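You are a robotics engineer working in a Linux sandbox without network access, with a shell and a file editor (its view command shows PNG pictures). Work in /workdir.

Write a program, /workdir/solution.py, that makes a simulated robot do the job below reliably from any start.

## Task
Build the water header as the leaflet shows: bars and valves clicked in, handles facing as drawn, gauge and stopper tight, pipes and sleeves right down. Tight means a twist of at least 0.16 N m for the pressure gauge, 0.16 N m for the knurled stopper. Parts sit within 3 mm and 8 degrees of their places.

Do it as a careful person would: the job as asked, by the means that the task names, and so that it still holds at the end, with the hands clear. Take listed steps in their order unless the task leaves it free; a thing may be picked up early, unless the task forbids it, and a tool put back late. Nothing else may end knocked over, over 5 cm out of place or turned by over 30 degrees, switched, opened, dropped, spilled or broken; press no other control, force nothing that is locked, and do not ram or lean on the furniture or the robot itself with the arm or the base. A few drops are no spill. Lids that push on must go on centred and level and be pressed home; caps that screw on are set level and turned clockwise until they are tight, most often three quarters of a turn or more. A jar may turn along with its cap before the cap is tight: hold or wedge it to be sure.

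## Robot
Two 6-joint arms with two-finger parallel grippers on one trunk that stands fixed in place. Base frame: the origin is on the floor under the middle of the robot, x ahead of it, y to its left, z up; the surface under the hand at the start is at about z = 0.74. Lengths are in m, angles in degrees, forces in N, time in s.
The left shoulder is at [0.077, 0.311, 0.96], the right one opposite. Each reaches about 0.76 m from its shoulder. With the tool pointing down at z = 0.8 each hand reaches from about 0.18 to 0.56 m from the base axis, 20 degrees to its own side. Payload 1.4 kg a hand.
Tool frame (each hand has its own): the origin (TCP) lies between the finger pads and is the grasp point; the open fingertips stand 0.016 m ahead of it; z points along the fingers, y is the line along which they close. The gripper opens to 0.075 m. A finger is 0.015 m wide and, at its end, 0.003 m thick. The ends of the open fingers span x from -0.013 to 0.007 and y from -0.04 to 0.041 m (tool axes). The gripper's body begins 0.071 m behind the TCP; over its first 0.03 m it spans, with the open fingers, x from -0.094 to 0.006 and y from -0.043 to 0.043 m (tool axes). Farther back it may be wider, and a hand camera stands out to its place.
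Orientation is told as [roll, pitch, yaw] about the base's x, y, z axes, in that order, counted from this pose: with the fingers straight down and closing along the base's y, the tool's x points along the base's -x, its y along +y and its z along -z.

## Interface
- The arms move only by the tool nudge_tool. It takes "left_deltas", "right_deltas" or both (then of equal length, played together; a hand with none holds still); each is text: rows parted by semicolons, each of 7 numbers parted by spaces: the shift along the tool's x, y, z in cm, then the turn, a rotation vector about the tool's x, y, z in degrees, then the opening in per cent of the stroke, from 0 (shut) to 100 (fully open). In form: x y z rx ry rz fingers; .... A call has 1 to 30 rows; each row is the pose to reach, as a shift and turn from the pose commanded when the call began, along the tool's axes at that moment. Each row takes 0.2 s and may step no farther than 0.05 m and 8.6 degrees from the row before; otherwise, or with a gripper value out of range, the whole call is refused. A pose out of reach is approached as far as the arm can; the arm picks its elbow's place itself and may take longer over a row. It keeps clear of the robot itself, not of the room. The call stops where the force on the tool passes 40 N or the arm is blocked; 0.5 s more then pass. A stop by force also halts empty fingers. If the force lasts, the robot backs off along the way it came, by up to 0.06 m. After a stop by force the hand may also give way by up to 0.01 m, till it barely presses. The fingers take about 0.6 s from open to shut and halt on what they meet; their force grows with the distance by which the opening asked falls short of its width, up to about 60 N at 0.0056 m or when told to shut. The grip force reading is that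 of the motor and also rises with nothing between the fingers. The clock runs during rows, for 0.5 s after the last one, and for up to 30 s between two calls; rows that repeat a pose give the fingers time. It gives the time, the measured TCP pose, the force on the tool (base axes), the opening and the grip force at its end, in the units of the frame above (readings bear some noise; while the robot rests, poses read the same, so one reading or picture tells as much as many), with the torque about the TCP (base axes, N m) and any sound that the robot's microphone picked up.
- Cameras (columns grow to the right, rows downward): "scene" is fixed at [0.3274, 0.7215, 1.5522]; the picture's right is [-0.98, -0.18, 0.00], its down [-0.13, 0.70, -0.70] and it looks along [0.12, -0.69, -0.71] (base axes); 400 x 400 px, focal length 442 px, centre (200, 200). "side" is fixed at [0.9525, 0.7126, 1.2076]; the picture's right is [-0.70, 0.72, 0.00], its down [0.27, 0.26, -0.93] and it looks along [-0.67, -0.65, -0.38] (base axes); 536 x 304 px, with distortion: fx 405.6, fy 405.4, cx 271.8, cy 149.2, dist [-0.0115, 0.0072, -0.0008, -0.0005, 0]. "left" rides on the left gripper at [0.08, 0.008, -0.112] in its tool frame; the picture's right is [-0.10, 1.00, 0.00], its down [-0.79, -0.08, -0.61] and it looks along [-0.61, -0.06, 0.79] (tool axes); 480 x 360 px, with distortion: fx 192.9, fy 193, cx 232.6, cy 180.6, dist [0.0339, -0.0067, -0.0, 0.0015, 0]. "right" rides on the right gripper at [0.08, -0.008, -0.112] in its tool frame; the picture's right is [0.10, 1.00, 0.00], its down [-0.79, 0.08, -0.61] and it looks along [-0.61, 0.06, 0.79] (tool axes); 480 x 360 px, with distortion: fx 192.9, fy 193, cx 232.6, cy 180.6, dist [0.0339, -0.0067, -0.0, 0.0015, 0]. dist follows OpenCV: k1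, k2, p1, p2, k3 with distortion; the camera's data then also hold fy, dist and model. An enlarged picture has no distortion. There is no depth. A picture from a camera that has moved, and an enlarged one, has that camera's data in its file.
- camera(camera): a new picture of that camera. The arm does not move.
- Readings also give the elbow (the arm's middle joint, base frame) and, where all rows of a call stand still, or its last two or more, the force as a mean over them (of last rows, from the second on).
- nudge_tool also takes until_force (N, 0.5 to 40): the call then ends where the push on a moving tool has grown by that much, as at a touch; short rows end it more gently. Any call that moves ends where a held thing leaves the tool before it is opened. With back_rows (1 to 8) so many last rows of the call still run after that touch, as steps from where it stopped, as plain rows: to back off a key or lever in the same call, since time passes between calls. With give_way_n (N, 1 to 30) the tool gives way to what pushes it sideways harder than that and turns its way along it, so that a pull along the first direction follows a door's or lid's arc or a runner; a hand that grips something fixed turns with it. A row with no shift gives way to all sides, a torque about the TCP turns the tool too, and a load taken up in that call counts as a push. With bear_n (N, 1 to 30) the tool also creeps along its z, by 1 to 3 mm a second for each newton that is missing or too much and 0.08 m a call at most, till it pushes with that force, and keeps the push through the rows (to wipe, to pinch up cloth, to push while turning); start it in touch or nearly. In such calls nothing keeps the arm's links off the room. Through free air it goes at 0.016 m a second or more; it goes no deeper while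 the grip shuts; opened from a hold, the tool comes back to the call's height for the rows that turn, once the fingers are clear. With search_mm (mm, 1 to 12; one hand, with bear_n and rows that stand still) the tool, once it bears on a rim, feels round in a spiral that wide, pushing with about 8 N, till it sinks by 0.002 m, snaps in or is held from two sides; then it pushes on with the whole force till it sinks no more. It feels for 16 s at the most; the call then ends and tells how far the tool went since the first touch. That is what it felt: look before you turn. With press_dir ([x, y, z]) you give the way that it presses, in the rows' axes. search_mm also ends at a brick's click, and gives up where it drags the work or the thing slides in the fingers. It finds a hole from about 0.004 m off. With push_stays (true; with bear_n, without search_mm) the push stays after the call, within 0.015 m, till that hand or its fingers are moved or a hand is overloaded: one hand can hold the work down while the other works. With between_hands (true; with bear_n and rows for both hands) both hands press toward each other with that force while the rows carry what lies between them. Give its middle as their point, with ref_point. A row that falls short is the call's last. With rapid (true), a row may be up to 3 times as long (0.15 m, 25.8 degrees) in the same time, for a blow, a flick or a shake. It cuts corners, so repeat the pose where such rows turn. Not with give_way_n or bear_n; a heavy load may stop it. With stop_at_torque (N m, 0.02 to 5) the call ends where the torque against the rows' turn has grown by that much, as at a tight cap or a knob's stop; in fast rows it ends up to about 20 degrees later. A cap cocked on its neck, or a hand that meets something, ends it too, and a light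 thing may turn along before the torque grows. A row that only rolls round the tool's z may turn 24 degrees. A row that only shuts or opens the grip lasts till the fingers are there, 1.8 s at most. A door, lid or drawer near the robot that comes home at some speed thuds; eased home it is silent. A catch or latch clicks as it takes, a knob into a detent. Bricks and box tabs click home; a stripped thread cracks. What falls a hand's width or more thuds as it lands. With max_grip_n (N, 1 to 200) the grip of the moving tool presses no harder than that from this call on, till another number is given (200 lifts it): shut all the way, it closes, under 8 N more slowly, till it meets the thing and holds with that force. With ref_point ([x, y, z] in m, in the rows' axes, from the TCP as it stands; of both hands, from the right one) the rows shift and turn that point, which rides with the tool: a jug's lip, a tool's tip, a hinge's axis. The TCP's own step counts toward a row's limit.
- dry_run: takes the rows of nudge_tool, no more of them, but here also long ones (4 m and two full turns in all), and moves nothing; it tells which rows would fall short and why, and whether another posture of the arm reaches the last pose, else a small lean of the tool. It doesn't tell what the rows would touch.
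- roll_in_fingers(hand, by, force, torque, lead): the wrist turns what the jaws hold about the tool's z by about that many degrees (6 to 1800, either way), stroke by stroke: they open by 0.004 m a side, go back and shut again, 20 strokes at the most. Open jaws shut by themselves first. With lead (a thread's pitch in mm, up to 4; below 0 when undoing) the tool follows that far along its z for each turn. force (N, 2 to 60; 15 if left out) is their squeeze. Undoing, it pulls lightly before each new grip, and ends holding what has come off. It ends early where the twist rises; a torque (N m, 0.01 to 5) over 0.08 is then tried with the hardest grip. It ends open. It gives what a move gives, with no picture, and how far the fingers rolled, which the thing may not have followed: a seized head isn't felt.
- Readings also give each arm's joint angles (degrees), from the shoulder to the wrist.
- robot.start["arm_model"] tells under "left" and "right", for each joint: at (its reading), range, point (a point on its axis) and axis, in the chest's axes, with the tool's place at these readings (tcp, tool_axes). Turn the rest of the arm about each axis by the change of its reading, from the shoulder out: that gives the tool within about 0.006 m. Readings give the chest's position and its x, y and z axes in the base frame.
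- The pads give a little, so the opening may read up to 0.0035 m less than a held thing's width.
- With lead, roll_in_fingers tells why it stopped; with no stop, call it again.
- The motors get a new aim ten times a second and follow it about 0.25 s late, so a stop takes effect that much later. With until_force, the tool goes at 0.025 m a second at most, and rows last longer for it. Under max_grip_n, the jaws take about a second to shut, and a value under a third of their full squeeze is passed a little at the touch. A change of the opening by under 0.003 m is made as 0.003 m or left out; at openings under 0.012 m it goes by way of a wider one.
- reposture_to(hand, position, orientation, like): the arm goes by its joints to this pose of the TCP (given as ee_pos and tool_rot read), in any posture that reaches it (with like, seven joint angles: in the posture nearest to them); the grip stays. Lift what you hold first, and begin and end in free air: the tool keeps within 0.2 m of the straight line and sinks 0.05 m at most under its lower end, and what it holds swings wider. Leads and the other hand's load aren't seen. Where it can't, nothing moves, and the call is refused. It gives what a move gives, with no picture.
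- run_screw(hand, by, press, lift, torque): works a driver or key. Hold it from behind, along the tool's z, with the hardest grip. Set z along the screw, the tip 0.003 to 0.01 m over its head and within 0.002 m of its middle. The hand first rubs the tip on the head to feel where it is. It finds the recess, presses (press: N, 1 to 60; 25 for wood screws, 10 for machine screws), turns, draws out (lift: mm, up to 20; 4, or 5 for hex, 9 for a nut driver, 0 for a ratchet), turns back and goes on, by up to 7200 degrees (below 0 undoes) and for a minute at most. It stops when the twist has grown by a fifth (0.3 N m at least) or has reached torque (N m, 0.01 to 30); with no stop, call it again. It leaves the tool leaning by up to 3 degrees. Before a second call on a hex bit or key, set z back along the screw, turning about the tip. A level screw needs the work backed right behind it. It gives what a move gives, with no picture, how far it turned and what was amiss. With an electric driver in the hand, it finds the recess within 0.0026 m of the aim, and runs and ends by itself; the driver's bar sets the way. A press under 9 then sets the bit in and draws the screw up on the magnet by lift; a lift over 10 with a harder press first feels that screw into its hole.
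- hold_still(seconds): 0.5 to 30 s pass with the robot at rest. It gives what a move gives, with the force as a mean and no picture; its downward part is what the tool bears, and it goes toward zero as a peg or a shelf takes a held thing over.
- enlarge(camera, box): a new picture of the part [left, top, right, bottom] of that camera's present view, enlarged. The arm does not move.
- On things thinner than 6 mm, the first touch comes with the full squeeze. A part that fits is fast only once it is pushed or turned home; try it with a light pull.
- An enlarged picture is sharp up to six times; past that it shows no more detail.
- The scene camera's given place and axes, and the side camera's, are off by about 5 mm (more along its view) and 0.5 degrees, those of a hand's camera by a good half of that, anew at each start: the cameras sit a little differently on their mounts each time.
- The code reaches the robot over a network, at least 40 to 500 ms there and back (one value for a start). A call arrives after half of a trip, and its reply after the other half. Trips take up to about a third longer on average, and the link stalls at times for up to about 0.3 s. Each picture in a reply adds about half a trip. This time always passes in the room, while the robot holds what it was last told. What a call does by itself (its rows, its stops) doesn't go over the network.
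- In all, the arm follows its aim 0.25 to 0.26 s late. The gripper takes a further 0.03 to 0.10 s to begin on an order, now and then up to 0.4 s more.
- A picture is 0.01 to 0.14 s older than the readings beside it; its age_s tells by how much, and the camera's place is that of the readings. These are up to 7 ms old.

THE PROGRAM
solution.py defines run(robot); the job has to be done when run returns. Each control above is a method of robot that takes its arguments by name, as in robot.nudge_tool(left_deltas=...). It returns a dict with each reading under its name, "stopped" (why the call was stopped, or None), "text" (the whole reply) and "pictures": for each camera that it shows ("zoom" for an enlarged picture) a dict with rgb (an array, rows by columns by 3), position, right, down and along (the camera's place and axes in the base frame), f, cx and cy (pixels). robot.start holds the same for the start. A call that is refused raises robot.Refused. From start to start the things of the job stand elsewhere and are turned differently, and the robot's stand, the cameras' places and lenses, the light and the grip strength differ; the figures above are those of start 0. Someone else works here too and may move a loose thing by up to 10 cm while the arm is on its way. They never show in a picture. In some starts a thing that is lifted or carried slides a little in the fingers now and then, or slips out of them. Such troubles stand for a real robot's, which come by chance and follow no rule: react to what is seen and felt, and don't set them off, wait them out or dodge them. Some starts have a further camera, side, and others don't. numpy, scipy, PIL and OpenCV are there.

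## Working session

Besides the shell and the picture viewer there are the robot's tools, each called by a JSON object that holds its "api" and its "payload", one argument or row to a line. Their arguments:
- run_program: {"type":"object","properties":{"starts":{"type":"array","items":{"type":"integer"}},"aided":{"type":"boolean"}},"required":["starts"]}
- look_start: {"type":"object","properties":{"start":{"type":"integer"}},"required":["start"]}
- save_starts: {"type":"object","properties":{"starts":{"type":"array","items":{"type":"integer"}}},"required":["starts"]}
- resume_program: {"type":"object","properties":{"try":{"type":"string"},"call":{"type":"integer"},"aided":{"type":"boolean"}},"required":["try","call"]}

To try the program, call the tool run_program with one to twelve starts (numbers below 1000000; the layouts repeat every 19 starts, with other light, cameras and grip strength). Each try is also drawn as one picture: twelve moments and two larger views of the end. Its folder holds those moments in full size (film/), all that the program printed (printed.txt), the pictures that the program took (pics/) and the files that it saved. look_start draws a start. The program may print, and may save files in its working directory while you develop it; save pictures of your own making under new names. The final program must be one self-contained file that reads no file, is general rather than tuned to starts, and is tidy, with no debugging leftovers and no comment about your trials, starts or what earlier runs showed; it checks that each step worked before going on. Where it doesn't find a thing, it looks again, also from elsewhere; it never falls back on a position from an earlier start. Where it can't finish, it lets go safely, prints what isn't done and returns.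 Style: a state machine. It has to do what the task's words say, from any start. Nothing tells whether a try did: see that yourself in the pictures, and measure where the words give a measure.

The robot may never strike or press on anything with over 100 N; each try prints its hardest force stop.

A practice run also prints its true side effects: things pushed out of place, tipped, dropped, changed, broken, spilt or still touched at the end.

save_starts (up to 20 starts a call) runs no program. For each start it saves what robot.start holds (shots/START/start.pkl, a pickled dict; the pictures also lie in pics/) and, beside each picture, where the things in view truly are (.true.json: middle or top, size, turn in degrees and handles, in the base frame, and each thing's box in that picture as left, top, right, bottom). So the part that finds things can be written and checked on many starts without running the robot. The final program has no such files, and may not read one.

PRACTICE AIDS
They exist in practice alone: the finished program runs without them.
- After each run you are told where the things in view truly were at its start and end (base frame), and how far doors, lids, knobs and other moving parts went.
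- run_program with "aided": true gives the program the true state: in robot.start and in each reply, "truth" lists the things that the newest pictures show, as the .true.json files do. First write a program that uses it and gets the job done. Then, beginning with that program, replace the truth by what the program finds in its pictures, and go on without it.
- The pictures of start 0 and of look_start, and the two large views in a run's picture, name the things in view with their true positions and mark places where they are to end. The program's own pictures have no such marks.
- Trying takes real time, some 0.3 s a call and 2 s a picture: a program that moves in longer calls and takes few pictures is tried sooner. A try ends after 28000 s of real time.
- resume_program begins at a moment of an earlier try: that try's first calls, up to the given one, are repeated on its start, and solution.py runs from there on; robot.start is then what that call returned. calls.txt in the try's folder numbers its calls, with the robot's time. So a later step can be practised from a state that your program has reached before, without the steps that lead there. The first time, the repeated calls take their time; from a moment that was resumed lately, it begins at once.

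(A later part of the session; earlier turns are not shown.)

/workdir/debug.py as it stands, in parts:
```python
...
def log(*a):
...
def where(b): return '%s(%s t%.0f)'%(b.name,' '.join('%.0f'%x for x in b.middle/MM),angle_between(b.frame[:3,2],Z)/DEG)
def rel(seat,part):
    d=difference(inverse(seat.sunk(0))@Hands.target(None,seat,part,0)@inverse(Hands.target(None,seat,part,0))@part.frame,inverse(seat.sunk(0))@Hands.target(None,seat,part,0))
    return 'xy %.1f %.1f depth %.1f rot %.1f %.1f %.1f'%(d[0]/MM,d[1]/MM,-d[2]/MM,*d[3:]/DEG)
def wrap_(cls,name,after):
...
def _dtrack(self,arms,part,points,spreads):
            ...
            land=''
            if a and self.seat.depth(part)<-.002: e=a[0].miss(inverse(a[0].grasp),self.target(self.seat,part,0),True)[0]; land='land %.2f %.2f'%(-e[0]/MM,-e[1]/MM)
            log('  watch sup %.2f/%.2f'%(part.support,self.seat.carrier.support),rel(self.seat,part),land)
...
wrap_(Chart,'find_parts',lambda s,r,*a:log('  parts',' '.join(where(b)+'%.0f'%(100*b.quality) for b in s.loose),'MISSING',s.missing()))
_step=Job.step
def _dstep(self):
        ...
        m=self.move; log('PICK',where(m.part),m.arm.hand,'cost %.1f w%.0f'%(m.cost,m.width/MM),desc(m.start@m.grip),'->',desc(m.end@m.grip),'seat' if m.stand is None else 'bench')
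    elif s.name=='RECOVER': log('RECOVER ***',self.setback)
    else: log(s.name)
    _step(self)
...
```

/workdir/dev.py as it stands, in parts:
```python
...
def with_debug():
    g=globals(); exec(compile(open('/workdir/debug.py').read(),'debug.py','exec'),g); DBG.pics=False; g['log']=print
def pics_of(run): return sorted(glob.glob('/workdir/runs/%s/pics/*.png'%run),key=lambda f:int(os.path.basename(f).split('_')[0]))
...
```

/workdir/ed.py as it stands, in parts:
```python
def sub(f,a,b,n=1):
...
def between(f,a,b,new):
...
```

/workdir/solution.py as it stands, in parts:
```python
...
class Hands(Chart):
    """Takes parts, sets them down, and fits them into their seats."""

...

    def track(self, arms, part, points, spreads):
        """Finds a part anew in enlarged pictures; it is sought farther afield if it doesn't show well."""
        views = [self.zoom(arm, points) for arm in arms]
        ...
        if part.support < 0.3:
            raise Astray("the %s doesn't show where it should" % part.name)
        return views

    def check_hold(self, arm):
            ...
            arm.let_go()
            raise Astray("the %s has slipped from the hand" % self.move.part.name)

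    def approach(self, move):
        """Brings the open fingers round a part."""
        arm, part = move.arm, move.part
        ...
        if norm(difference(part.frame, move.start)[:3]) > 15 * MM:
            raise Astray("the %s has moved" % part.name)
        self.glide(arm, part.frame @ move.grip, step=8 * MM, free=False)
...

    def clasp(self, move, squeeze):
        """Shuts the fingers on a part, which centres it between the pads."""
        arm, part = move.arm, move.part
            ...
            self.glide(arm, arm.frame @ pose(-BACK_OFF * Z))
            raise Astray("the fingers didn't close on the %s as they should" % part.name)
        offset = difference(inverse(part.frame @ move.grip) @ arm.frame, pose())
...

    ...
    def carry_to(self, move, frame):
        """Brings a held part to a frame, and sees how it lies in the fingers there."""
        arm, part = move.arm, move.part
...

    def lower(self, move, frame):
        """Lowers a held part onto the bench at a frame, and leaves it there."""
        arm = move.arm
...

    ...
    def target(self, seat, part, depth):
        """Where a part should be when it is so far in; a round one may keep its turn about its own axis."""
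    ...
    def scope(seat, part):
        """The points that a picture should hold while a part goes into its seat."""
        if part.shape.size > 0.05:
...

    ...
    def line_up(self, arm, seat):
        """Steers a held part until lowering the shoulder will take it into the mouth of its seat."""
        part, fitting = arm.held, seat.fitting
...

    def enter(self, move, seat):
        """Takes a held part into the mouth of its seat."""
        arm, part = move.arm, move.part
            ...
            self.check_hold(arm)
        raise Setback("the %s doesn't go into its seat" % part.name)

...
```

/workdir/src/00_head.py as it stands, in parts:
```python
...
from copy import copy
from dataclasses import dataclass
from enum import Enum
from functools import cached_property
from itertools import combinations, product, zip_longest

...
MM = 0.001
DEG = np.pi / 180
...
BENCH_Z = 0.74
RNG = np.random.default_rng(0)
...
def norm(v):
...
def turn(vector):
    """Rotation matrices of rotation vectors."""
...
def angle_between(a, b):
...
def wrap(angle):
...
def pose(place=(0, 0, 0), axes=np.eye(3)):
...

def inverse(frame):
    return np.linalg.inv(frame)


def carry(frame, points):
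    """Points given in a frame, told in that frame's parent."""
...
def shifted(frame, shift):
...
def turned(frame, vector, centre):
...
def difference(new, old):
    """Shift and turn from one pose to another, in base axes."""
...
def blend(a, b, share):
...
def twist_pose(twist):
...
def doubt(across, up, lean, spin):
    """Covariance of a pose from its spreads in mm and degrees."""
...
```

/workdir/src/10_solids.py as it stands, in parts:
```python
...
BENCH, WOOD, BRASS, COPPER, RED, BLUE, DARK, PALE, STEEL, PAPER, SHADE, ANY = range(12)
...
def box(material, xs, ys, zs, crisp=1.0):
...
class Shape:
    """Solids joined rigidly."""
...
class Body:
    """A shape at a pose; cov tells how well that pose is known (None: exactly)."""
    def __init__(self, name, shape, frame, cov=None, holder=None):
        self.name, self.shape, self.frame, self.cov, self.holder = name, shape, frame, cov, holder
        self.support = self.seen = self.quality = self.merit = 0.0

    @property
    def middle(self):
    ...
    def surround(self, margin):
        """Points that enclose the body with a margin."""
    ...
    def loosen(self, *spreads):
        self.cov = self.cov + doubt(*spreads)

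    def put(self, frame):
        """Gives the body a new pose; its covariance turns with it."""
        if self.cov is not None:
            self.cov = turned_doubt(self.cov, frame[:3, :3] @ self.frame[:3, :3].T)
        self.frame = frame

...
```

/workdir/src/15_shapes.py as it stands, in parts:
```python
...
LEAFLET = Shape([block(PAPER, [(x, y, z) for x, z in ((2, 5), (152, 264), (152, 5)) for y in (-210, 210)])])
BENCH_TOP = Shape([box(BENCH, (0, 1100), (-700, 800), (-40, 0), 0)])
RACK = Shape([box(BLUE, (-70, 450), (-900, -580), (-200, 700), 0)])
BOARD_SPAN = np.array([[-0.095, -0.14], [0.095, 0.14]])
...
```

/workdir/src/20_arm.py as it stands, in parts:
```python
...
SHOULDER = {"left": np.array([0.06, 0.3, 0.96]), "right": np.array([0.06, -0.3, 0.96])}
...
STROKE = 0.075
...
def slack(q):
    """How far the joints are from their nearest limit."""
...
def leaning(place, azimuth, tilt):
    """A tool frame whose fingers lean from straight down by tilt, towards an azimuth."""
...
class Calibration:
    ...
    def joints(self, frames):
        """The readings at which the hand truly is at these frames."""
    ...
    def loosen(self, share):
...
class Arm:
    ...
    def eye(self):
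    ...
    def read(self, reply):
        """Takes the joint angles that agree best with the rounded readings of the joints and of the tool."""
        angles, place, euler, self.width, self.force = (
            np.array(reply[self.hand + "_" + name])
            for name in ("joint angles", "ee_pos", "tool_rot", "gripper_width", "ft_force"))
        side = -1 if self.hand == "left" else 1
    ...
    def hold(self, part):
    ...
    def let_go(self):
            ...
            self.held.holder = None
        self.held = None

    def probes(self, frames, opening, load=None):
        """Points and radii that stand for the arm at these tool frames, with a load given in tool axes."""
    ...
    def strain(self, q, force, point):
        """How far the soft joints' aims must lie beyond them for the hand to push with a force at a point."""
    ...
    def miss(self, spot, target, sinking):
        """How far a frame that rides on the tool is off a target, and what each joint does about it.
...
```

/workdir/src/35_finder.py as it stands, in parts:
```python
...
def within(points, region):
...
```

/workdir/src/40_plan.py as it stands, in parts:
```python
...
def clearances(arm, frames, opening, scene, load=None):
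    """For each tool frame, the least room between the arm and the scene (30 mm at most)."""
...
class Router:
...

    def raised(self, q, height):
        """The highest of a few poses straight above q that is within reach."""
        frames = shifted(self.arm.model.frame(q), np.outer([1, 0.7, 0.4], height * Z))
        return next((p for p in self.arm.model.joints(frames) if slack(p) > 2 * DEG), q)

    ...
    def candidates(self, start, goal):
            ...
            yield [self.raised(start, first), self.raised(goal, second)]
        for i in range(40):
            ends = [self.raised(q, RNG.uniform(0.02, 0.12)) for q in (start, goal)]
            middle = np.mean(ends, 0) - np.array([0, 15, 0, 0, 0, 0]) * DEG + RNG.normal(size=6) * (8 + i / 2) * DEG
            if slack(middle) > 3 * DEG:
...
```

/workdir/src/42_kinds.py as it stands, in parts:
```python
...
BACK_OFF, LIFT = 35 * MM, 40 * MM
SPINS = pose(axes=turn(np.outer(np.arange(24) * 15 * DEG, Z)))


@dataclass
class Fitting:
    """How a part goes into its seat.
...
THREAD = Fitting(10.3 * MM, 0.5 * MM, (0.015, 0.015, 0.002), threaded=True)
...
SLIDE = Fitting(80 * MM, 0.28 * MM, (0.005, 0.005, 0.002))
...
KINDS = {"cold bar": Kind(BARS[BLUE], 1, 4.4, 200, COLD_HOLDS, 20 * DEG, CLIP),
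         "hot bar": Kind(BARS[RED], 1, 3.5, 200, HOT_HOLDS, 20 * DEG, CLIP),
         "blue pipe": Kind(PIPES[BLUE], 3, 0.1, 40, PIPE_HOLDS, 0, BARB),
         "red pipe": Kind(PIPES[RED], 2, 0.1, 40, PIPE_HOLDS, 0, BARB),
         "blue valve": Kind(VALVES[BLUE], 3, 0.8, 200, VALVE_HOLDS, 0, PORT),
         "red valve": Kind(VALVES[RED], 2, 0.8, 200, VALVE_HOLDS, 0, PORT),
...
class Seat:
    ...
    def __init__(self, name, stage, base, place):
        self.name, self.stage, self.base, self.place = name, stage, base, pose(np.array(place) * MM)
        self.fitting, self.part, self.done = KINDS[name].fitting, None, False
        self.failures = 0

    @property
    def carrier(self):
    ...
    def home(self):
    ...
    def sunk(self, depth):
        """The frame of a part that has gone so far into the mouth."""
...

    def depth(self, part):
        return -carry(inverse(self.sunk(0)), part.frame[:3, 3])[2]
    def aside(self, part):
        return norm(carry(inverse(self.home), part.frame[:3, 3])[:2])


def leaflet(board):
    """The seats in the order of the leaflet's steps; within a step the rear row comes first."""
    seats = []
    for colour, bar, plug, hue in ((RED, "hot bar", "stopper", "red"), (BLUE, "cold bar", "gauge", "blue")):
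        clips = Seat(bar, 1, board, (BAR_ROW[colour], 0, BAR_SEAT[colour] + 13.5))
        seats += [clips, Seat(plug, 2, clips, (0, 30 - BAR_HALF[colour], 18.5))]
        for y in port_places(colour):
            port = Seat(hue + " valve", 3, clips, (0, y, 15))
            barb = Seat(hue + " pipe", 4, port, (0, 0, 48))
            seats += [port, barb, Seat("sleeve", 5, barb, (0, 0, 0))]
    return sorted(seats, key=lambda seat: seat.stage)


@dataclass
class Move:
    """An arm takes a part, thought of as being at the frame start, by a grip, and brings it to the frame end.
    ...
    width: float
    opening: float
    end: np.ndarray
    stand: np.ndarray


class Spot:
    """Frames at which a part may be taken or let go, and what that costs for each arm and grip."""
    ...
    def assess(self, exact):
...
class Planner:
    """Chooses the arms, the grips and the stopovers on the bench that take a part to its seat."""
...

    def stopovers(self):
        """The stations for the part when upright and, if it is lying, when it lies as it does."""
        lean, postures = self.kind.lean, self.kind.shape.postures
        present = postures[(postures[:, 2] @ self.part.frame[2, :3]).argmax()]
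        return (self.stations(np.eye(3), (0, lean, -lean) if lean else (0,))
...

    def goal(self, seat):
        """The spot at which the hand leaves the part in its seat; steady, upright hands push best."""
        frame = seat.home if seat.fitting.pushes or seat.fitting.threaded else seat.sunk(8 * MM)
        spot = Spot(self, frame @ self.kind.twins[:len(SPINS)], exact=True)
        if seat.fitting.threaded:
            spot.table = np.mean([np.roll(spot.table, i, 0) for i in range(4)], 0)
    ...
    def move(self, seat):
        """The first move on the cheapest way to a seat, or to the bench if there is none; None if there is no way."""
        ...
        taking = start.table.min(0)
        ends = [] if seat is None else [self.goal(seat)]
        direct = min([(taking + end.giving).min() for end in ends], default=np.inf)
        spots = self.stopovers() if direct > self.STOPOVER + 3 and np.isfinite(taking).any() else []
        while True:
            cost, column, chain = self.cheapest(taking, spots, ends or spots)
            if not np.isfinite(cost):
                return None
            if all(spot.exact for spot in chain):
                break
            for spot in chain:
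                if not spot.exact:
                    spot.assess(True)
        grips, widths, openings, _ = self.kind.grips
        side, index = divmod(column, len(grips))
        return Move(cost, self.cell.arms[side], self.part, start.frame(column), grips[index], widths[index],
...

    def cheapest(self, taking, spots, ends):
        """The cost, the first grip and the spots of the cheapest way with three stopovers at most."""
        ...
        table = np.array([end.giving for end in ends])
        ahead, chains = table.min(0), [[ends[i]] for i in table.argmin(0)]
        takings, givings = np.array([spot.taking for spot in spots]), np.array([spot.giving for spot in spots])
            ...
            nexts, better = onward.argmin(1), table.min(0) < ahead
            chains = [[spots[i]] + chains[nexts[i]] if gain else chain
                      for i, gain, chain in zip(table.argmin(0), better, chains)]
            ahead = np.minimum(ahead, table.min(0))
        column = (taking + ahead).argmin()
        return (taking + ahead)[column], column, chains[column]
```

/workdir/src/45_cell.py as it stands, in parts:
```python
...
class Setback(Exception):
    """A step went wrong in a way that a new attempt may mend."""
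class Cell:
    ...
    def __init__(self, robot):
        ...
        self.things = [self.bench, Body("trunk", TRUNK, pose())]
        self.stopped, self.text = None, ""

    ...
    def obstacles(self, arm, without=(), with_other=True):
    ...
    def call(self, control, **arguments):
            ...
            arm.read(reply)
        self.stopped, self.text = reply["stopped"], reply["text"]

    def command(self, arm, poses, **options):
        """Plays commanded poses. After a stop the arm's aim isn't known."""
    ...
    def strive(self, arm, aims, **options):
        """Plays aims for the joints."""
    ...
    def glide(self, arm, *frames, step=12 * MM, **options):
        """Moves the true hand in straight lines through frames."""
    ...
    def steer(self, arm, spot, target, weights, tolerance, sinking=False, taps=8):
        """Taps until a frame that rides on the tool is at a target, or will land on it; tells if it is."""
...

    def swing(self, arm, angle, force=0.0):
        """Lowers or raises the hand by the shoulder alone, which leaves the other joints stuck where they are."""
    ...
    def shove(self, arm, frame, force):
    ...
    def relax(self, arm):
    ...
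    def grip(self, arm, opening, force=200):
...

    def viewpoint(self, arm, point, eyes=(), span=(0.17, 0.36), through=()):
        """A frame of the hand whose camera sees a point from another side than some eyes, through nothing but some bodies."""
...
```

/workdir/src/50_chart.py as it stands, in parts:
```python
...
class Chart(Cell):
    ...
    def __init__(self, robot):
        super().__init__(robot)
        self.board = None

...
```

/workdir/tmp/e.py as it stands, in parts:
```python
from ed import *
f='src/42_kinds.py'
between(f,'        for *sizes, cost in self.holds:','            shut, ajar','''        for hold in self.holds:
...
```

View /workdir/tmp/m.png

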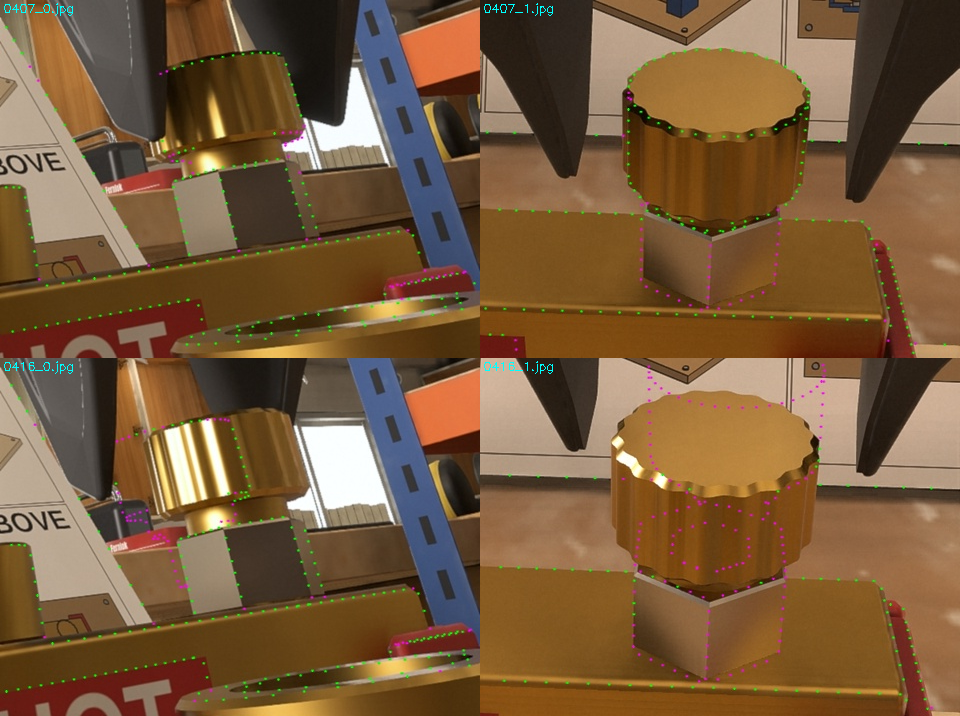

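```bash
cd /workdir
cat ed.py; python - <<'EOF'
from ed import *
sub('src/10_solids.py','''        self.cov = self.cov + doubt(*spreads)
''','''        if self.cov is not None:
            self.cov = self.cov + doubt(*spreads)
''')
sub('src/10_solids.py','''        self.support = self.seen = self.quality = self.merit = 0.0
''','''        self.support = self.seen = self.quality = self.merit = 0.0
        self.inspected = False
''')
sub('src/20_arm.py','''        angles, place, euler, self.width, self.force = (
            np.array(reply[self.hand + "_" + name])
            for name in ("joint angles", "ee_pos", "tool_rot", "gripper_width", "ft_force"))''','''        angles, place, euler, self.width, self.force, self.torque = (
            np.array(reply[self.hand + "_" + name])
            for name in ("joint angles", "ee_pos", "tool_rot", "gripper_width", "ft_force", "torque"))''')
sub('src/40_plan.py','''    def raised(self, q, height):
        """The highest of a few poses straight above q that is within reach."""
        frames = shifted(self.arm.model.frame(q), np.outer([1, 0.7, 0.4], height * Z))
''','''    def raised(self, q, height, way=Z):
        """The farthest of a few poses straight above q, or along another way, that is within reach."""
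        frames = shifted(self.arm.model.frame(q), np.outer([1, 0.7, 0.4], height * way))
''')
sub('src/40_plan.py','''        for i in range(40):
            ends = [self.raised(q, RNG.uniform(0.02, 0.12)) for q in (start, goal)]
''','''        for i in range(50):
            ends = [self.raised(q, RNG.uniform(0.02, 0.12), blend(pose(Z), pose(-frame[:3, 2]), RNG.random())[:3, 3])
                    for q, frame in ((start, self.arm.frame), (goal, self.arm.model.frame(goal)))]
''')
# planner
sub('src/42_kinds.py','''    opening: float
    end: np.ndarray
    stand: np.ndarray
''','''    opening: float
    end: np.ndarray
    stand: np.ndarray
    column: int
''')
sub('src/42_kinds.py','''    def stopovers(self):
        """The stations for the part when upright and, if it is lying, when it lies as it does."""
        lean, postures = self.kind.lean, self.kind.shape.postures
        present = postures[(postures[:, 2] @ self.part.frame[2, :3]).argmax()]''','''    def stopovers(self, frame):
        """The stations for the part when upright and, if it is lying at a frame, when it lies like that."""
        lean, postures = self.kind.lean, self.kind.shape.postures
        present = postures[(postures[:, 2] @ frame[2, :3]).argmax()]''')
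sub('src/42_kinds.py','spots = self.stopovers() if','spots = self.stopovers(self.part.frame) if')
between('src/42_kinds.py','''        grips, widths, openings, _ = self.kind.grips
        side, index''','''    def cheapest(''','''        return self.made(cost, column, start.frame(column), chain[0])

    def made(self, cost, column, start, spot):
        grips, widths, openings, _ = self.kind.grips
        side, index = divmod(column, len(grips))
        return Move(cost, self.cell.arms[side], self.part, start, grips[index], widths[index], openings[index],
                    spot.frame(column), spot.stand, column)

    def regrip(self, seat):
        """A move that takes hold of a part that is in its seat but not home; None if there is none."""
        goal = self.goal(seat, seat.depth(self.part))
        column, twins = goal.giving.argmin(), self.part.frame @ self.kind.twins[:len(SPINS)]
        start = twins[norm(difference(twins, goal.frame(column))[:, 3:]).argmin()]
        return self.made(goal.giving[column], column, start, goal) if np.isfinite(goal.giving[column]) else None

    def retreat(self, move):
        """A move that is under way, changed to end at a free place on the bench, or else where it began."""
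        spots = sorted(self.stopovers(move.start), key=lambda spot: spot.giving[move.column])[:6]
        for spot in spots:
            spot.assess(True)
        spots = [spot for spot in spots if np.isfinite(spot.giving[move.column])]
        if not spots:
            return replace(move, end=move.start, stand=move.start)
        return self.made(move.cost, move.column, move.start, min(spots, key=lambda spot: spot.giving[move.column]))

''')
sub('src/42_kinds.py','''    def goal(self, seat):
        """The spot at which the hand leaves the part in its seat; steady, upright hands push best."""
        frame = seat.home if seat.fitting.pushes or seat.fitting.threaded else seat.sunk(8 * MM)
        spot = Spot(self, frame @ self.kind.twins[:len(SPINS)], exact=True)
''','''    def goal(self, seat, depth):
        """The spot at which the hand has the part so deep in its seat; it counts double, as the work is done there."""
        spot = Spot(self, seat.sunk(depth) @ self.kind.twins[:len(SPINS)], exact=True)
''')
sub('src/42_kinds.py','[self.goal(seat)]','[self.goal(seat, 8 * MM if seat.fitting is SLIDE else seat.fitting.depth)]')
sub('src/00_head.py','from dataclasses import dataclass','from dataclasses import dataclass, replace')
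sub('src/42_kinds.py','''        return norm(carry(inverse(self.home), part.frame[:3, 3])[:2])
''','''        return norm(carry(inverse(self.home), part.frame[:3, 3])[:2])

    def spin(self, frame):
        """How far a frame is turned about the seat's axis."""
        axes = self.home[:3, :3].T @ frame[:3, :3]
        return np.arctan2(axes[1, 0] - axes[0, 1], axes[0, 0] + axes[1, 1])

    def entered(self, part):
        return self.depth(part) > 3 * MM and self.aside(part) < 2.5 * MM

    @property
    def filled(self):
        """Whether its part is seen to be right down, upright and facing as it should."""
        part = self.part
        return (self.entered(part) and self.depth(part) > self.fitting.depth - 1.6 * MM
                and angle_between(part.frame[:3, 2], Z) < 6.5 * DEG
                and (part.shape.round or abs(self.spin(part.frame)) < 5.5 * DEG))
''')
EOF
grep -n "def between" -A8 ed.py
```

```text
def sub(f,a,b,n=1):
    f='/workdir/'+f; s=open(f).read(); assert a in s,(f,a); open(f,'w').write(s.replace(a,b) if n==0 else s.replace(a,b,n))
def between(f,a,b,new):
    f='/workdir/'+f; s=open(f).read(); i=s.index(a); j=s.index(b,i+1) if b else len(s); open(f,'w').write(s[:i]+new+s[j:])
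3:def between(f,a,b,new):
4-    f='/workdir/'+f; s=open(f).read(); i=s.index(a); j=s.index(b,i+1) if b else len(s); open(f,'w').write(s[:i]+new+s[j:])
```

```bash
cd /workdir && cat > src/60_skills.py <<'EOF'
# ---------------------------------------------------------------- handling parts

class Hands(Chart):
    """Takes parts, sets them down, and fits them into their seats."""

    HOVER = 11 * MM
    TIGHT = 0.23

    def track(self, arms, part, points, spreads):
        """Finds a part anew in enlarged pictures; it is sought farther afield if it doesn't show well."""
        views, frame, holders = [self.zoom(arm, points) for arm in arms], part.frame, [a for a in arms if a.held is part]
        for scale, searches in ((1, 1), (3, 2)):
            part.loosen(*np.multiply(spreads, scale))
            self.fit(views, searches)
            if part.support > 0.5:
                break
        if part.support < 0.3:
            part.frame = frame
            for arm in holders:
                arm.hold(part)
            raise Setback("the %s doesn't show where it should" % part.name)

    def post(self, arm, point, through, eyes=(), span=(0.17, 0.36)):
        """Has a hand's camera look at a point, from another side than some eyes."""
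        frame = self.viewpoint(arm, point, through, eyes, span)
        if frame is None:
            raise Setback("the %s hand finds no place to look from" % arm.hand)
        self.travel(arm, frame)
        return self.look(arm, 2)

    def inspect(self, part):
        """Looks at a doubtful part from close by, and finds anew what lies there."""
        arm, point, views, eyes = self.arms[int(part.middle[1] < 0)], part.middle, [], []
        self.park(self.other(arm))
        self.things.remove(part)
        self.things.append(Body("unknown", UNKNOWN, pose(point)))
        for _ in range(3):
            with suppress(Setback):
                views.append(self.post(arm, point, self.things[-1:], eyes, (0.15, 0.26)))
                views.append(self.zoom(arm, self.things[-1].surround(25 * MM)))
                eyes.append(arm.eye)
        self.things.pop()
        known = len(self.things)
        self.find_parts(views, point[:2] + [[-0.05], [0.05]])
        for body in self.things[known:]:
            body.inspected = True
        self.views += views

    # ---- taking and leaving

    def check_hold(self, move):
        if move.arm.width < move.width - 6 * MM:
            move.arm.let_go()
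            raise Setback("the %s has slipped from the hand" % move.part.name)

    def approach(self, move):
        """Brings the open fingers round a part."""
        arm, part = move.arm, move.part
        part.put(move.start)
        self.grip(arm, move.opening)
        self.travel(arm, part.frame @ move.grip @ pose(-BACK_OFF * Z))
        for body in self.things:
            if body.name == "tray":
                body.loosen(2, 0.01, 0.01, 0.7)
        lean = 0.7 if part.frame[2, 2] > 0.99 else 2
        part.loosen(3, 0.7, lean, 3)
        self.look(arm, 2)
        self.track([arm], part, part.surround(12 * MM), (1, 0.3, lean / 2, 1))
        if norm(difference(part.frame, move.start)[:3]) > 15 * MM:
            raise Setback("the %s has moved" % part.name)
        self.glide(arm, part.frame @ move.grip, step=8 * MM, free=False)
        self.track([arm], part, part.surround(12 * MM), (0.5, 0.2, 0.3, 0.5))
        self.steer(arm, pose(), part.frame @ move.grip, np.array([0.7, 0.7, 1, 0.01, 0.01, 0.01]), 1.2 * MM, taps=4)

    def clasp(self, move, squeeze):
        """Shuts the fingers on a part, which centres it between the pads."""
        arm, part = move.arm, move.part
        self.grip(arm, 0, squeeze)
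        self.command(arm, [arm.sent])
        if abs(arm.width + 1.5 * MM - move.width) > 3.5 * MM:
            self.release(move)
            raise Setback("the fingers didn't close on the %s as they should" % part.name)
        offset = difference(inverse(part.frame @ move.grip) @ arm.frame, pose())
        part.put(arm.frame @ inverse(move.grip @ twist_pose(offset * [1, 0, 1, 0, 1, 0])))
        arm.hold(part)
        part.cov = doubt(0.7, 0.7, 1, 1)

    def lift(self, move):
        arm, part = move.arm, move.part
        arm.weight = KINDS[part.name].weight
        self.glide(arm, shifted(arm.frame, 14 * MM * Z), shifted(arm.frame, LIFT * Z), step=8 * MM)
        self.check_hold(move)
        self.track([arm], part, part.surround(12 * MM), (1, 1, 1.5, 1.5))

    def unclasp(self, move):
        move.arm.weight = 0
        self.relax(move.arm)
        self.grip(move.arm, move.opening)
        move.arm.let_go()

    def release(self, move):
        self.unclasp(move)
        self.glide(move.arm, move.arm.frame @ pose(-BACK_OFF * Z))

    def carry_to(self, move, frame):
        """Brings a held part to a frame, and sees how it lies in the fingers there."""
        arm, part = move.arm, move.part
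        self.travel(arm, frame @ arm.grasp)
        self.check_hold(move)
        part.loosen(1, 1, 1.5, 1.5)
        self.look(arm)
        self.track([arm], part, part.surround(12 * MM), (0.7, 0.7, 1, 1))

    def lower(self, move, frame):
        """Lowers a held part onto the bench at a frame, and leaves it there."""
        arm = move.arm
        self.glide(arm, shifted(frame, 8 * MM * Z) @ arm.grasp)
        arm.weight = 0
        self.glide(arm, shifted(frame, -5 * MM * Z) @ arm.grasp, step=4 * MM, free=False)
        self.release(move)

    def set_down(self, move):
        part = move.part
        self.carry_to(move, shifted(move.end, LIFT * Z))
        self.lower(move, move.end)
        part.put(shifted(move.stand, (part.frame - move.end)[:3, 3] * [1, 1, 0]))
        part.cov = doubt(4, 0.3, 0.5 if move.stand[2, 2] > 0.9 else 3, 4)
        self.look(move.arm, 2)
        self.track([move.arm], part, part.surround(20 * MM), (1, 0.1, 0.2, 1))
        part.inspected = True

    # ---- seats

    @staticmethod
    def scope(seat, part):
        """The points that a picture should hold while a part goes into its seat."""
        if part.shape.size > 0.05:
            return part.surround(10 * MM)
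        return np.vstack([carry(seat.sunk(0), 0.025 * np.vstack([np.eye(3), -np.eye(3)])), part.middle])

    def post_watcher(self, move, seat):
        """Has the free hand's camera look at a seat from the side."""
        self.post(self.other(move.arm), seat.sunk(0)[:3, 3], (move.part, seat.carrier), [move.arm.eye])
        self.watch(seat, move.part, (1, 1, 1, 1))

    def watch(self, seat, part, spreads=(0.3, 0.3, 0.3, 0.2)):
        seat.carrier.loosen(0.1, 0.02, 0.1, 0.02)
        self.track(self.arms, part, self.scope(seat, part), spreads)

    def line_up(self, arm, seat):
        """Steers a held part until lowering the shoulder will take it into the mouth of its seat."""
        part, fitting = arm.held, seat.fitting
        weights = np.r_[1, 1, 1, fitting.levers]
        self.glide(arm, seat.target(part, -self.HOVER) @ arm.grasp, step=6 * MM)
        self.watch(seat, part, (0.7, 0.7, 1, 0.5))
        for _ in range(6):
            if seat.depth(part) > -3 * MM:
                self.swing(arm, -0.6 * DEG)
            elif self.steer(arm, inverse(arm.grasp), seat.target(part, 0), weights, fitting.play, True, 0):
                return
            else:
                self.steer(arm, inverse(arm.grasp), seat.target(part, 0), weights, 0.9 * fitting.play, True, 4)
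            self.watch(seat, part)

    def enter(self, move, seat):
        """Takes a held part into the mouth of its seat."""
        arm, part, fitting = move.arm, move.part, seat.fitting
        seat.carrier.loosen(0.7, 0.3, 0.7, 0.2)
        self.carry_to(move, seat.sunk(-0.03) @ spun(seat.spin(move.end)))
        self.post_watcher(move, seat)
        for _ in range(6):
            self.line_up(arm, seat)
            self.swing(arm, arm.miss(inverse(arm.grasp), seat.target(part, 8 * MM), True)[2])
            self.watch(seat, part, (0.5, 1, 1, 0.5))
            if fitting.pushes and not seat.entered(part) and seat.aside(part) < fitting.play + MM:
                self.push(arm, seat, 8 * MM, fitting.pushes[0])
            if seat.entered(part):
                return
            self.glide(arm, shifted(arm.frame, (max(seat.depth(part), 0) + 0.025) * Z), step=7 * MM)
            self.check_hold(move)
        raise Setback("the %s doesn't go into its seat" % part.name)

    def push(self, arm, seat, depth, force):
        """Pushes a held part toward a depth in its seat."""
        arm.weight = 0
        self.shove(arm, seat.target(arm.held, depth) @ arm.grasp, force)
        self.watch(seat, arm.held, (0.7, 2, 1, 0.5))

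    def press_home(self, move, seat):
        """Pushes harder and harder until a part clicks in, or has had the hardest push."""
        for force in seat.fitting.pushes:
            self.push(move.arm, seat, seat.fitting.depth, force)
            if self.clicked and seat.filled:
                return

    def slide_on(self, move, seat):
        """Takes a loose ring well onto its pipe, from where it slides down by itself."""
        arm, part = move.arm, move.part
        self.glide(arm, shifted(arm.frame, -max(15 * MM - seat.depth(part), 4 * MM) * Z), step=4 * MM, free=False)

    def sweep(self, move, seat):
        """The least and the most spin about a seat's axis that the hand can reach from where it is."""
        arm, angles = move.arm, np.arange(-20, 21) * 6 * DEG
        frames = turned(arm.frame, np.outer(angles, seat.home[:3, 2]), seat.home[:3, 3])
        room = clearances(arm, frames, move.opening, self.obstacles(arm, [move.part]))
        blocked = np.nonzero((slack(arm.model.joints(frames)) < 7 * DEG) | (room < min(5 * MM, room[20] - MM)))[0]
        ends = np.max(blocked[blocked < 20] + 1, initial=0), np.min(blocked[blocked > 20] - 1, initial=40)
        return angles[list(ends)] + seat.spin(arm.frame @ inverse(move.grip))

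    def circle_to(self, move, seat, spin, frame, force):
        """Takes the hand round a seat's axis to a spin, as if it began at a frame, and pushes down on the way."""
        arm = move.arm
        angle = spin - self.spin_near(move, seat, frame)
        angles = np.linspace(0, angle, int(abs(angle) / (6.5 * DEG)) + 2)[1:]
        path = arm.model.joints(turned(frame, np.outer(angles, seat.home[:3, 2]), seat.home[:3, 3]))
        aims = arm.aims(path) + arm.strain(path, -force * Z, np.zeros(3))
        self.strive(arm, np.vstack([aims, aims[-1]]))

    def spin_near(self, move, seat, frame):
        """The spin of a hand's frame about a seat, counted near to the one at which the move ends."""
        planned = seat.spin(move.end)
        return planned + wrap(seat.spin(frame @ inverse(move.grip)) - planned)

    def stroke(self, move, seat, start, end, squeeze):
        """Goes open to one spin, shuts with a force if there is one and turns to another; gives the twist felt there."""
        arm = move.arm
        centred = seat.sunk(seat.fitting.depth - 1.5 * MM) @ spun(self.spin_near(move, seat, arm.frame)) @ move.grip
        self.circle_to(move, seat, start, centred, 0)
        if squeeze:
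            self.grip(arm, 0, squeeze)
            if arm.width < move.width - 6 * MM:
                raise Setback("the %s is no longer between the fingers" % move.part.name)
        self.circle_to(move, seat, end, arm.frame, 3 * bool(squeeze))
        twist = arm.torque[2]
        if squeeze:
            self.unclasp(move)
        return twist

    def screw_home(self, move, seat):
        """Turns a part in with a grip that slips once it is down, and then with harder ones until it is tight."""
        arm, part = move.arm, move.part
        low, high = self.sweep(move, seat)
        low, high = (self.spin_near(move, seat, arm.frame) + np.array([low, high]) - seat.spin(arm.frame @ inverse(move.grip)))
        if high - low < 25 * DEG:
            raise Setback("there is no room to turn the %s" % part.name)
        self.circle_to(move, seat, low, arm.frame, 3)
        self.unclasp(move)
        part.frame, near = seat.target(part, seat.fitting.depth - 1.5 * MM), min(low + 30 * DEG, high)
        gentle = squeeze = 0.38 / move.width
        idle, tight = self.stroke(move, seat, near, low, 0), 0
        for _ in range(int(5 * 2 * np.pi / (high - low)) + 8):
            twist = self.stroke(move, seat, high if squeeze == gentle else near, low, squeeze) - idle
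            tight = tight + 1 if twist > self.TIGHT else 0
            if tight == 2:
                return
            squeeze = gentle if twist < 0.08 else min(squeeze * (1.05 if tight else 1.35), 2.6 * gentle)
        raise Setback("the %s doesn't get tight" % part.name)

    def examine(self, seat):
        """Finds how a part that has been let go sits, from new sides if need be; tells whether it is in its seat."""
        part = seat.part
        guesses = [part.frame] if seat.depth(part) > seat.fitting.depth - MM else [seat.target(part, seat.fitting.depth), part.frame]
        points = carry(np.array(guesses), part.shape.hull).reshape(-1, 3)
        for attempt in range(4):
            if attempt:
                arm = self.arms[attempt % 2]
                self.post(arm, carry(guesses[0], part.shape.middle), (part, seat.carrier), [self.other(arm).eye])
            views = [self.zoom(arm, np.vstack([points + 12 * MM, points - 12 * MM])) for arm in self.arms]
            for guess in guesses:
                part.frame, part.cov = guess, doubt(0.7, 1.5, 1.5, 3)
                self.fit(views, 2)
                if part.support > 0.45 and part.seen > 0.06:
                    return seat.entered(part)
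        return False
EOF
cat > src/70_job.py <<'EOF'
# ---------------------------------------------------------------- the job

State = Enum("State", "CALIBRATE SURVEY CHOOSE INSPECT PICK SET_DOWN ENTER FASTEN CHECK RECOVER REVIEW FINISH DONE")

# Poses of the left hand (x, y, z, azimuth, tilt) from which its camera sees all of its side; the right hand mirrors them.
SURVEY = np.array([(0.40, 0.10, 1.00, -15, 10), (0.27, 0.13, 1.00, -25, 2), (0.52, 0.12, 0.98, -20, 25),
                   (0.42, 0.30, 1.00, 0, 10), (0.40, 0.42, 0.97, -60, 25), (0.27, 0.36, 1.00, 0, 2),
                   (0.42, 0.17, 0.97, 50, 25), (0.43, 0.44, 1.00, 8, 10), (0.54, 0.36, 0.98, 5, 25)])


class Job(Hands):
    """The state machine: each state is a method that gives the next state."""

    MOST_SETBACKS, MOST_FAILURES = 30, 8

    def __init__(self, robot):
        super().__init__(robot)
        self.state, self.seats, self.seat, self.move, self.suspect = State.CALIBRATE, [], None, None, None
        self.shunned, self.surveys, self.reviews, self.setbacks = [], 0, 0, 0

    def step(self):
        try:
            self.state = getattr(self, "on_" + self.state.name.lower())()
        except (Setback, self.robot.Refused) as setback:
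            print("setback:", setback)
            self.note_failure()
            self.state = State.RECOVER if self.setbacks < self.MOST_SETBACKS else State.FINISH

    def note_failure(self):
        """Counts a failure against the seat, and shuns the pose of the hand at which it came about."""
        self.setbacks += 1
        if self.seat and self.state is not State.RECOVER:
            self.seat.failures += 1
        if self.state in (State.PICK, State.SET_DOWN, State.ENTER, State.FASTEN):
            frame = self.move.start if self.state is State.PICK else self.move.end
            self.shunned.append((self.move.arm, frame @ self.move.grip))

    @property
    def loose(self):
        seated = [seat.part for seat in self.seats]
        return [body for body in self.things if body.name in KINDS and body not in seated]

    @staticmethod
    def doubtful(part):
        """Whether a small part needs a closer look, as it is lying or showed poorly."""
        return part.shape.size < 0.05 and not part.inspected and (part.frame[2, 2] < 0.9 or part.quality < 0.2)

    def visit(self, arm, stop):
        """Takes a picture from a pose of the survey, if the hand can get there."""
        x, y, z, azimuth, tilt = stop
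        side = np.sign(SHOULDER[arm.hand][1])
        frame = leaning(np.array([x, side * y, z]), side * azimuth * DEG, tilt * DEG)
        if slack(arm.model.joints(frame)) < DEG or clearances(arm, frame[None], arm.opening, self.obstacles(arm))[0] < 0.02:
            return []
        self.travel(arm, frame)
        return [self.snap(arm)]

    def plan(self, seat):
        """The cheapest first move for a seat; None if no part can be brought there."""
        if seat.part:
            return Planner(self, seat.part, self.shunned).regrip(seat)
        moves = []
        for part in sorted(self.loose, key=lambda part: (part.frame[2, 2] < 0.9, -part.quality)):
            if part.name == seat.name and not any(move.cost < 5 for move in moves):
                moves += filter(None, [Planner(self, part, self.shunned).move(seat)])
        return min(moves, key=lambda move: move.cost, default=None)

    def vacate(self, seat):
        """Forgets the part in a seat, with all that it carried."""
        seat.part, seat.done, seat.fast = None, False, False
        for other in self.seats:
            if other.base is seat:
                self.vacate(other)

    # ---- the states

    def on_calibrate(self):
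        """Finds where the cameras sit on the hands, the colour of the light, and the board."""
        firsts = []
        for arm in self.arms:
            views = self.visit(arm, SURVEY[5]) + self.visit(arm, SURVEY[1]) + self.visit(arm, SURVEY[0])
            fingers = []
            for opening in (0.035, STROKE):
                self.grip(arm, opening)
                fingers.append(self.snap(arm, [130, 100, 340, 258]))
            self.calibrate_camera(arm, fingers)
            self.learn_tint(arm, views)
            firsts.append(views[-1])
            self.park(arm)
        with self.recalling(firsts):
            self.find_board(firsts)
        self.seats = leaflet(self.board)
        return State.SURVEY

    def on_survey(self):
        """Charts all loose things anew."""
        stops = SURVEY + bool(self.surveys) * RNG.uniform(-1, 1, SURVEY.shape) * [0.03, 0.04, 0.02, 15, 2]
        self.surveys, tours = self.surveys + 1, []
        for arm in self.arms:
            self.park(arm)
        for arm in self.arms:
            self.grip(arm, STROKE)
            tours.append([view for stop in stops for view in self.visit(arm, stop)])
            self.park(arm)
        views = [view for pair in zip_longest(*tours) for view in pair if view]
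        loose = self.loose
        self.things = [body for body in self.things if body not in loose and body.name not in ("tray", "leaflet")]
        self.review(views[:14], 2)
        self.find_furniture(views)
        self.review(views, 2)
        self.find_parts(views + self.views, self.region())
        return State.CHOOSE

    def on_choose(self):
        """Chooses the next seat in the leaflet's order, a part for it, and the part's first move."""
        waiting = [seat for seat in self.seats if not seat.done and seat.ready and seat.failures < self.MOST_FAILURES]
        if not waiting:
            return State.REVIEW
        waiting = [seat for seat in waiting if seat.stage == waiting[0].stage]
        strays = [part for part in self.loose if part.shape.size < 0.05
                  and within(carry(inverse(self.board.frame), part.middle), BOARD_SPAN)]
        options = chain(((None, Planner(self, part, self.shunned).move(None)) for part in strays),
                        ((seat, self.plan(seat)) for seat in waiting))
        self.seat, self.move = next((option for option in options if option[1]), (None, None))
        parts = [self.move.part] if self.move else [part for part in self.loose if part.name == waiting[0].name]
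        self.suspect = next(filter(self.doubtful, parts), None)
        if self.suspect:
            return State.INSPECT
        if self.move:
            return State.PICK
        waiting[0].failures += 2
        return State.SURVEY

    def on_inspect(self):
        self.inspect(self.suspect)
        return State.CHOOSE

    def on_pick(self):
        move, seat = self.move, self.seat
        self.park(self.other(move.arm))
        self.views = []
        self.approach(move)
        self.clasp(move, KINDS[move.part.name].squeeze)
        self.clicked = False
        if seat and seat.part:
            self.post_watcher(move, seat)
            return State.FASTEN
        self.lift(move)
        return State.ENTER if move.stand is None else State.SET_DOWN

    def on_set_down(self):
        self.set_down(self.move)
        return State.CHOOSE

    def on_enter(self):
        self.enter(self.move, self.seat)
        self.seat.part = self.move.part
        self.seat.part.inspected = True
        return State.FASTEN

    def on_fasten(self):
        fasten = {THREAD: self.screw_home, SLIDE: self.slide_on}.get(self.seat.fitting, self.press_home)
        fasten(self.move, self.seat)
        self.seat.fast = True
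        self.release(self.move)
        return State.CHECK

    def on_check(self):
        seat = self.seat
        if not self.examine(seat):
            self.vacate(seat)
            raise Setback("the %s isn't in its seat" % seat.name)
        seat.done = seat.fast and seat.filled
        seat.failures += not seat.done
        return State.CHOOSE

    def on_recover(self):
        """Empties the hands: a part that is in its seat stays there, any other is put on the bench."""
        move, seat = self.move, self.seat
        seated = bool(move and seat and seat.part)
        if move and move.arm.held:
            self.command(move.arm, [move.arm.sent] * 3)
            with suppress(Setback):
                self.check_hold(move)
        if move and move.arm.held and not seated:
            move = Planner(self, move.part, []).retreat(move)
            self.travel(move.arm, shifted(move.end, LIFT * Z) @ move.arm.grasp)
            self.lower(move, move.end)
        elif move and (move.arm.held or seated):
            self.release(move)
        self.move = None
        if seated:
            return State.CHECK
        return State.SURVEY if self.seats else State.CALIBRATE

    def on_review(self):
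        """Looks the whole header over; a seat that seems amiss is checked from close by."""
        self.reviews += 1
        taken = [seat for seat in self.seats if seat.done]
        if self.reviews > 3 or not taken:
            return State.FINISH
        parts, middle = [seat.part for seat in taken], carry(self.board.frame, 0.09 * Z)
        for arm in self.arms:
            self.park(arm)
        for arm in self.arms:
            self.post(arm, middle, parts, [self.other(arm).eye], (0.25, 0.36))
        for part in parts:
            part.loosen(0.5, 0.7, 0.7, 1.5 * (part.shape.size < 0.05))
        self.fit([self.zoom(arm, [part.middle for part in parts]) for arm in self.arms])
        self.move = None
        for self.seat in taken:
            if not self.seat.filled or (self.seat.part.seen > 0.05 and self.seat.part.support < 0.3):
                return State.CHECK
        return State.FINISH

    def on_finish(self):
        """Lets go of anything still held where it rests, takes the hands away, and tells what isn't done."""
        for arm in self.arms:
            with suppress(Setback, self.robot.Refused):
                if arm.held:
                    self.glide(arm, shifted(arm.frame, (BENCH_Z - arm.held.middle[2]) * Z), step=5 * MM, until_force=12)
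                    self.release(self.move)
                self.park(arm)
        undone = [seat.name for seat in self.seats if not seat.done] if self.seats else ["everything"]
        print("not done: " + ", ".join(undone) if undone else "the header is built")
        return State.DONE


def run(robot):
    job = Job(robot)
    while job.state is not State.DONE:
        job.step()
EOF
python - <<'EOF'
from ed import *
sub('src/00_head.py','import combinations,','import chain, combinations,')
sub('src/42_kinds.py','column, chain = self.cheapest','column, way = self.cheapest')
sub('src/42_kinds.py','for spot in chain):','for spot in way):')
sub('src/42_kinds.py','for spot in chain:','for spot in way:')
sub('src/42_kinds.py','start.frame(column), chain[0])','start.frame(column), way[0])')
sub('src/42_kinds.py','''        ahead, chains = table''','''        ahead, ways = table''')
sub('src/42_kinds.py','''            chains = [[spots[i]] + chains[nexts[i]] if gain else chain
                      for i, gain, chain in zip(table.argmin(0), better, chains)]''','''            ways = [[spots[i]] + ways[nexts[i]] if gain else way for i, gain, way in zip(table.argmin(0), better, ways)]''')
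sub('src/42_kinds.py','column, chains[column]','column, ways[column]')
sub('src/42_kinds.py','''@dataclass
class Fitting:''','''@dataclass(frozen=True)
class Fitting:''')
sub('src/42_kinds.py','''SPINS = pose(axes=turn(np.outer(np.arange(24) * 15 * DEG, Z)))''','''SPINS = spun(np.arange(24) * 15 * DEG)''')
sub('src/00_head.py','''def inverse(frame):''','''def spun(angle):
    return pose(axes=turn(np.multiply.outer(angle, Z)))


def inverse(frame):''')
sub('src/42_kinds.py','''        self.fitting, self.part, self.done = KINDS[name].fitting, None, False
        self.failures = 0
''','''        self.fitting, self.part, self.failures = KINDS[name].fitting, None, 0
        self.fast = self.done = False
''')
sub('src/42_kinds.py','''    def depth(self, part):''','''    def target(self, part, depth):
        """Where a part should be when it is so far in; a round one may keep its spin."""
        return self.sunk(depth) @ spun(self.spin(part.frame) * part.shape.round)

    def depth(self, part):''')
sub('src/15_shapes.py','''BENCH_TOP =''','''UNKNOWN = Shape([box(ANY, (-35, 35), (-35, 35), (-15, 45), 0)])
BENCH_TOP =''')
sub('src/45_cell.py','self.stopped, self.text = None, ""','self.stopped, self.text, self.clicked = None, "", False')
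sub('src/45_cell.py','''        self.stopped, self.text = reply["stopped"], reply["text"]
''','''        self.stopped, self.text = reply["stopped"], reply["text"]
        self.clicked |= any(line.startswith("heard") and "snap" in line for line in self.text.splitlines())
''')
sub('src/45_cell.py','def viewpoint(self, arm, point, eyes=(), span=(0.17, 0.36), through=()):','def viewpoint(self, arm, point, through, eyes, span):')
sub('src/45_cell.py','def swing(self, arm, angle, force=0.0):','def swing(self, arm, angle):')
sub('src/50_chart.py','self.board = None','self.board, self.views = None, []')
sub('src/20_arm.py','''        self.held = None

''','''        self.held, self.weight = None, 0.0

''')
# debug
sub('debug.py',"d=difference(inverse(seat.sunk(0))@Hands.target(None,seat,part,0)@inverse(Hands.target(None,seat,part,0))@part.frame,inverse(seat.sunk(0))@Hands.target(None,seat,part,0))","d=difference(inverse(seat.sunk(0))@part.frame,inverse(seat.sunk(0))@seat.target(part,0))")
sub('debug.py',"self.target(self.seat,part,0)","self.seat.target(part,0)")
sub('debug.py',"    elif s.name=='RECOVER': log('RECOVER ***',self.setback)\n","    elif s.name=='INSPECT': log('INSPECT',where(self.suspect),'q %.2f'%self.suspect.quality)\n")
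sub('debug.py',"_step=Job.step","""wrap_(Hands,'stroke',lambda s,r,m,seat,a,b,q:log('  stroke %.0f deg grip %.0f twist %.2f'%((a-b)/DEG,q,r)))
wrap_(Hands,'examine',lambda s,r,seat:log('  examine',r,seat.name,'sup %.2f seen %.0f'%(seat.part.support,seat.part.seen/MM),rel(seat,seat.part),'filled',seat.filled))
_nf=Job.note_failure
def _dnf(self):
    import sys; log('*** SETBACK',sys.exc_info()[1]); _nf(self)
Job.note_failure=_dnf
_step=Job.step""")
EOF
grep -n "heard" runs/037_start2/log.txt | head -3; grep -n "text" debug.py | head
```

```text
23:[98 145s r209]    call nudge_tool left {} F [4.3, -2.6, 4.3] w 0.024 | heard: snap / stopped in row 6 (left hand): the arm was blocked; the commanded pose is now the measured one
54:[166 233s r347]    call nudge_tool right {} F [0.2, 1.1, -0.2] w 0.024 | heard: snap
21:                extra=[l for l in r['text'].split('\n') if l and not l.startswith(('left_','right_','chest','time_s','truth','stops so far')) and 'joints allow' not in l]
27:def overlay(view,outline,k=1,text=''):
31:    cv2.putText(im,text,(3,12),0,.42,(255,255,0)); return im
```

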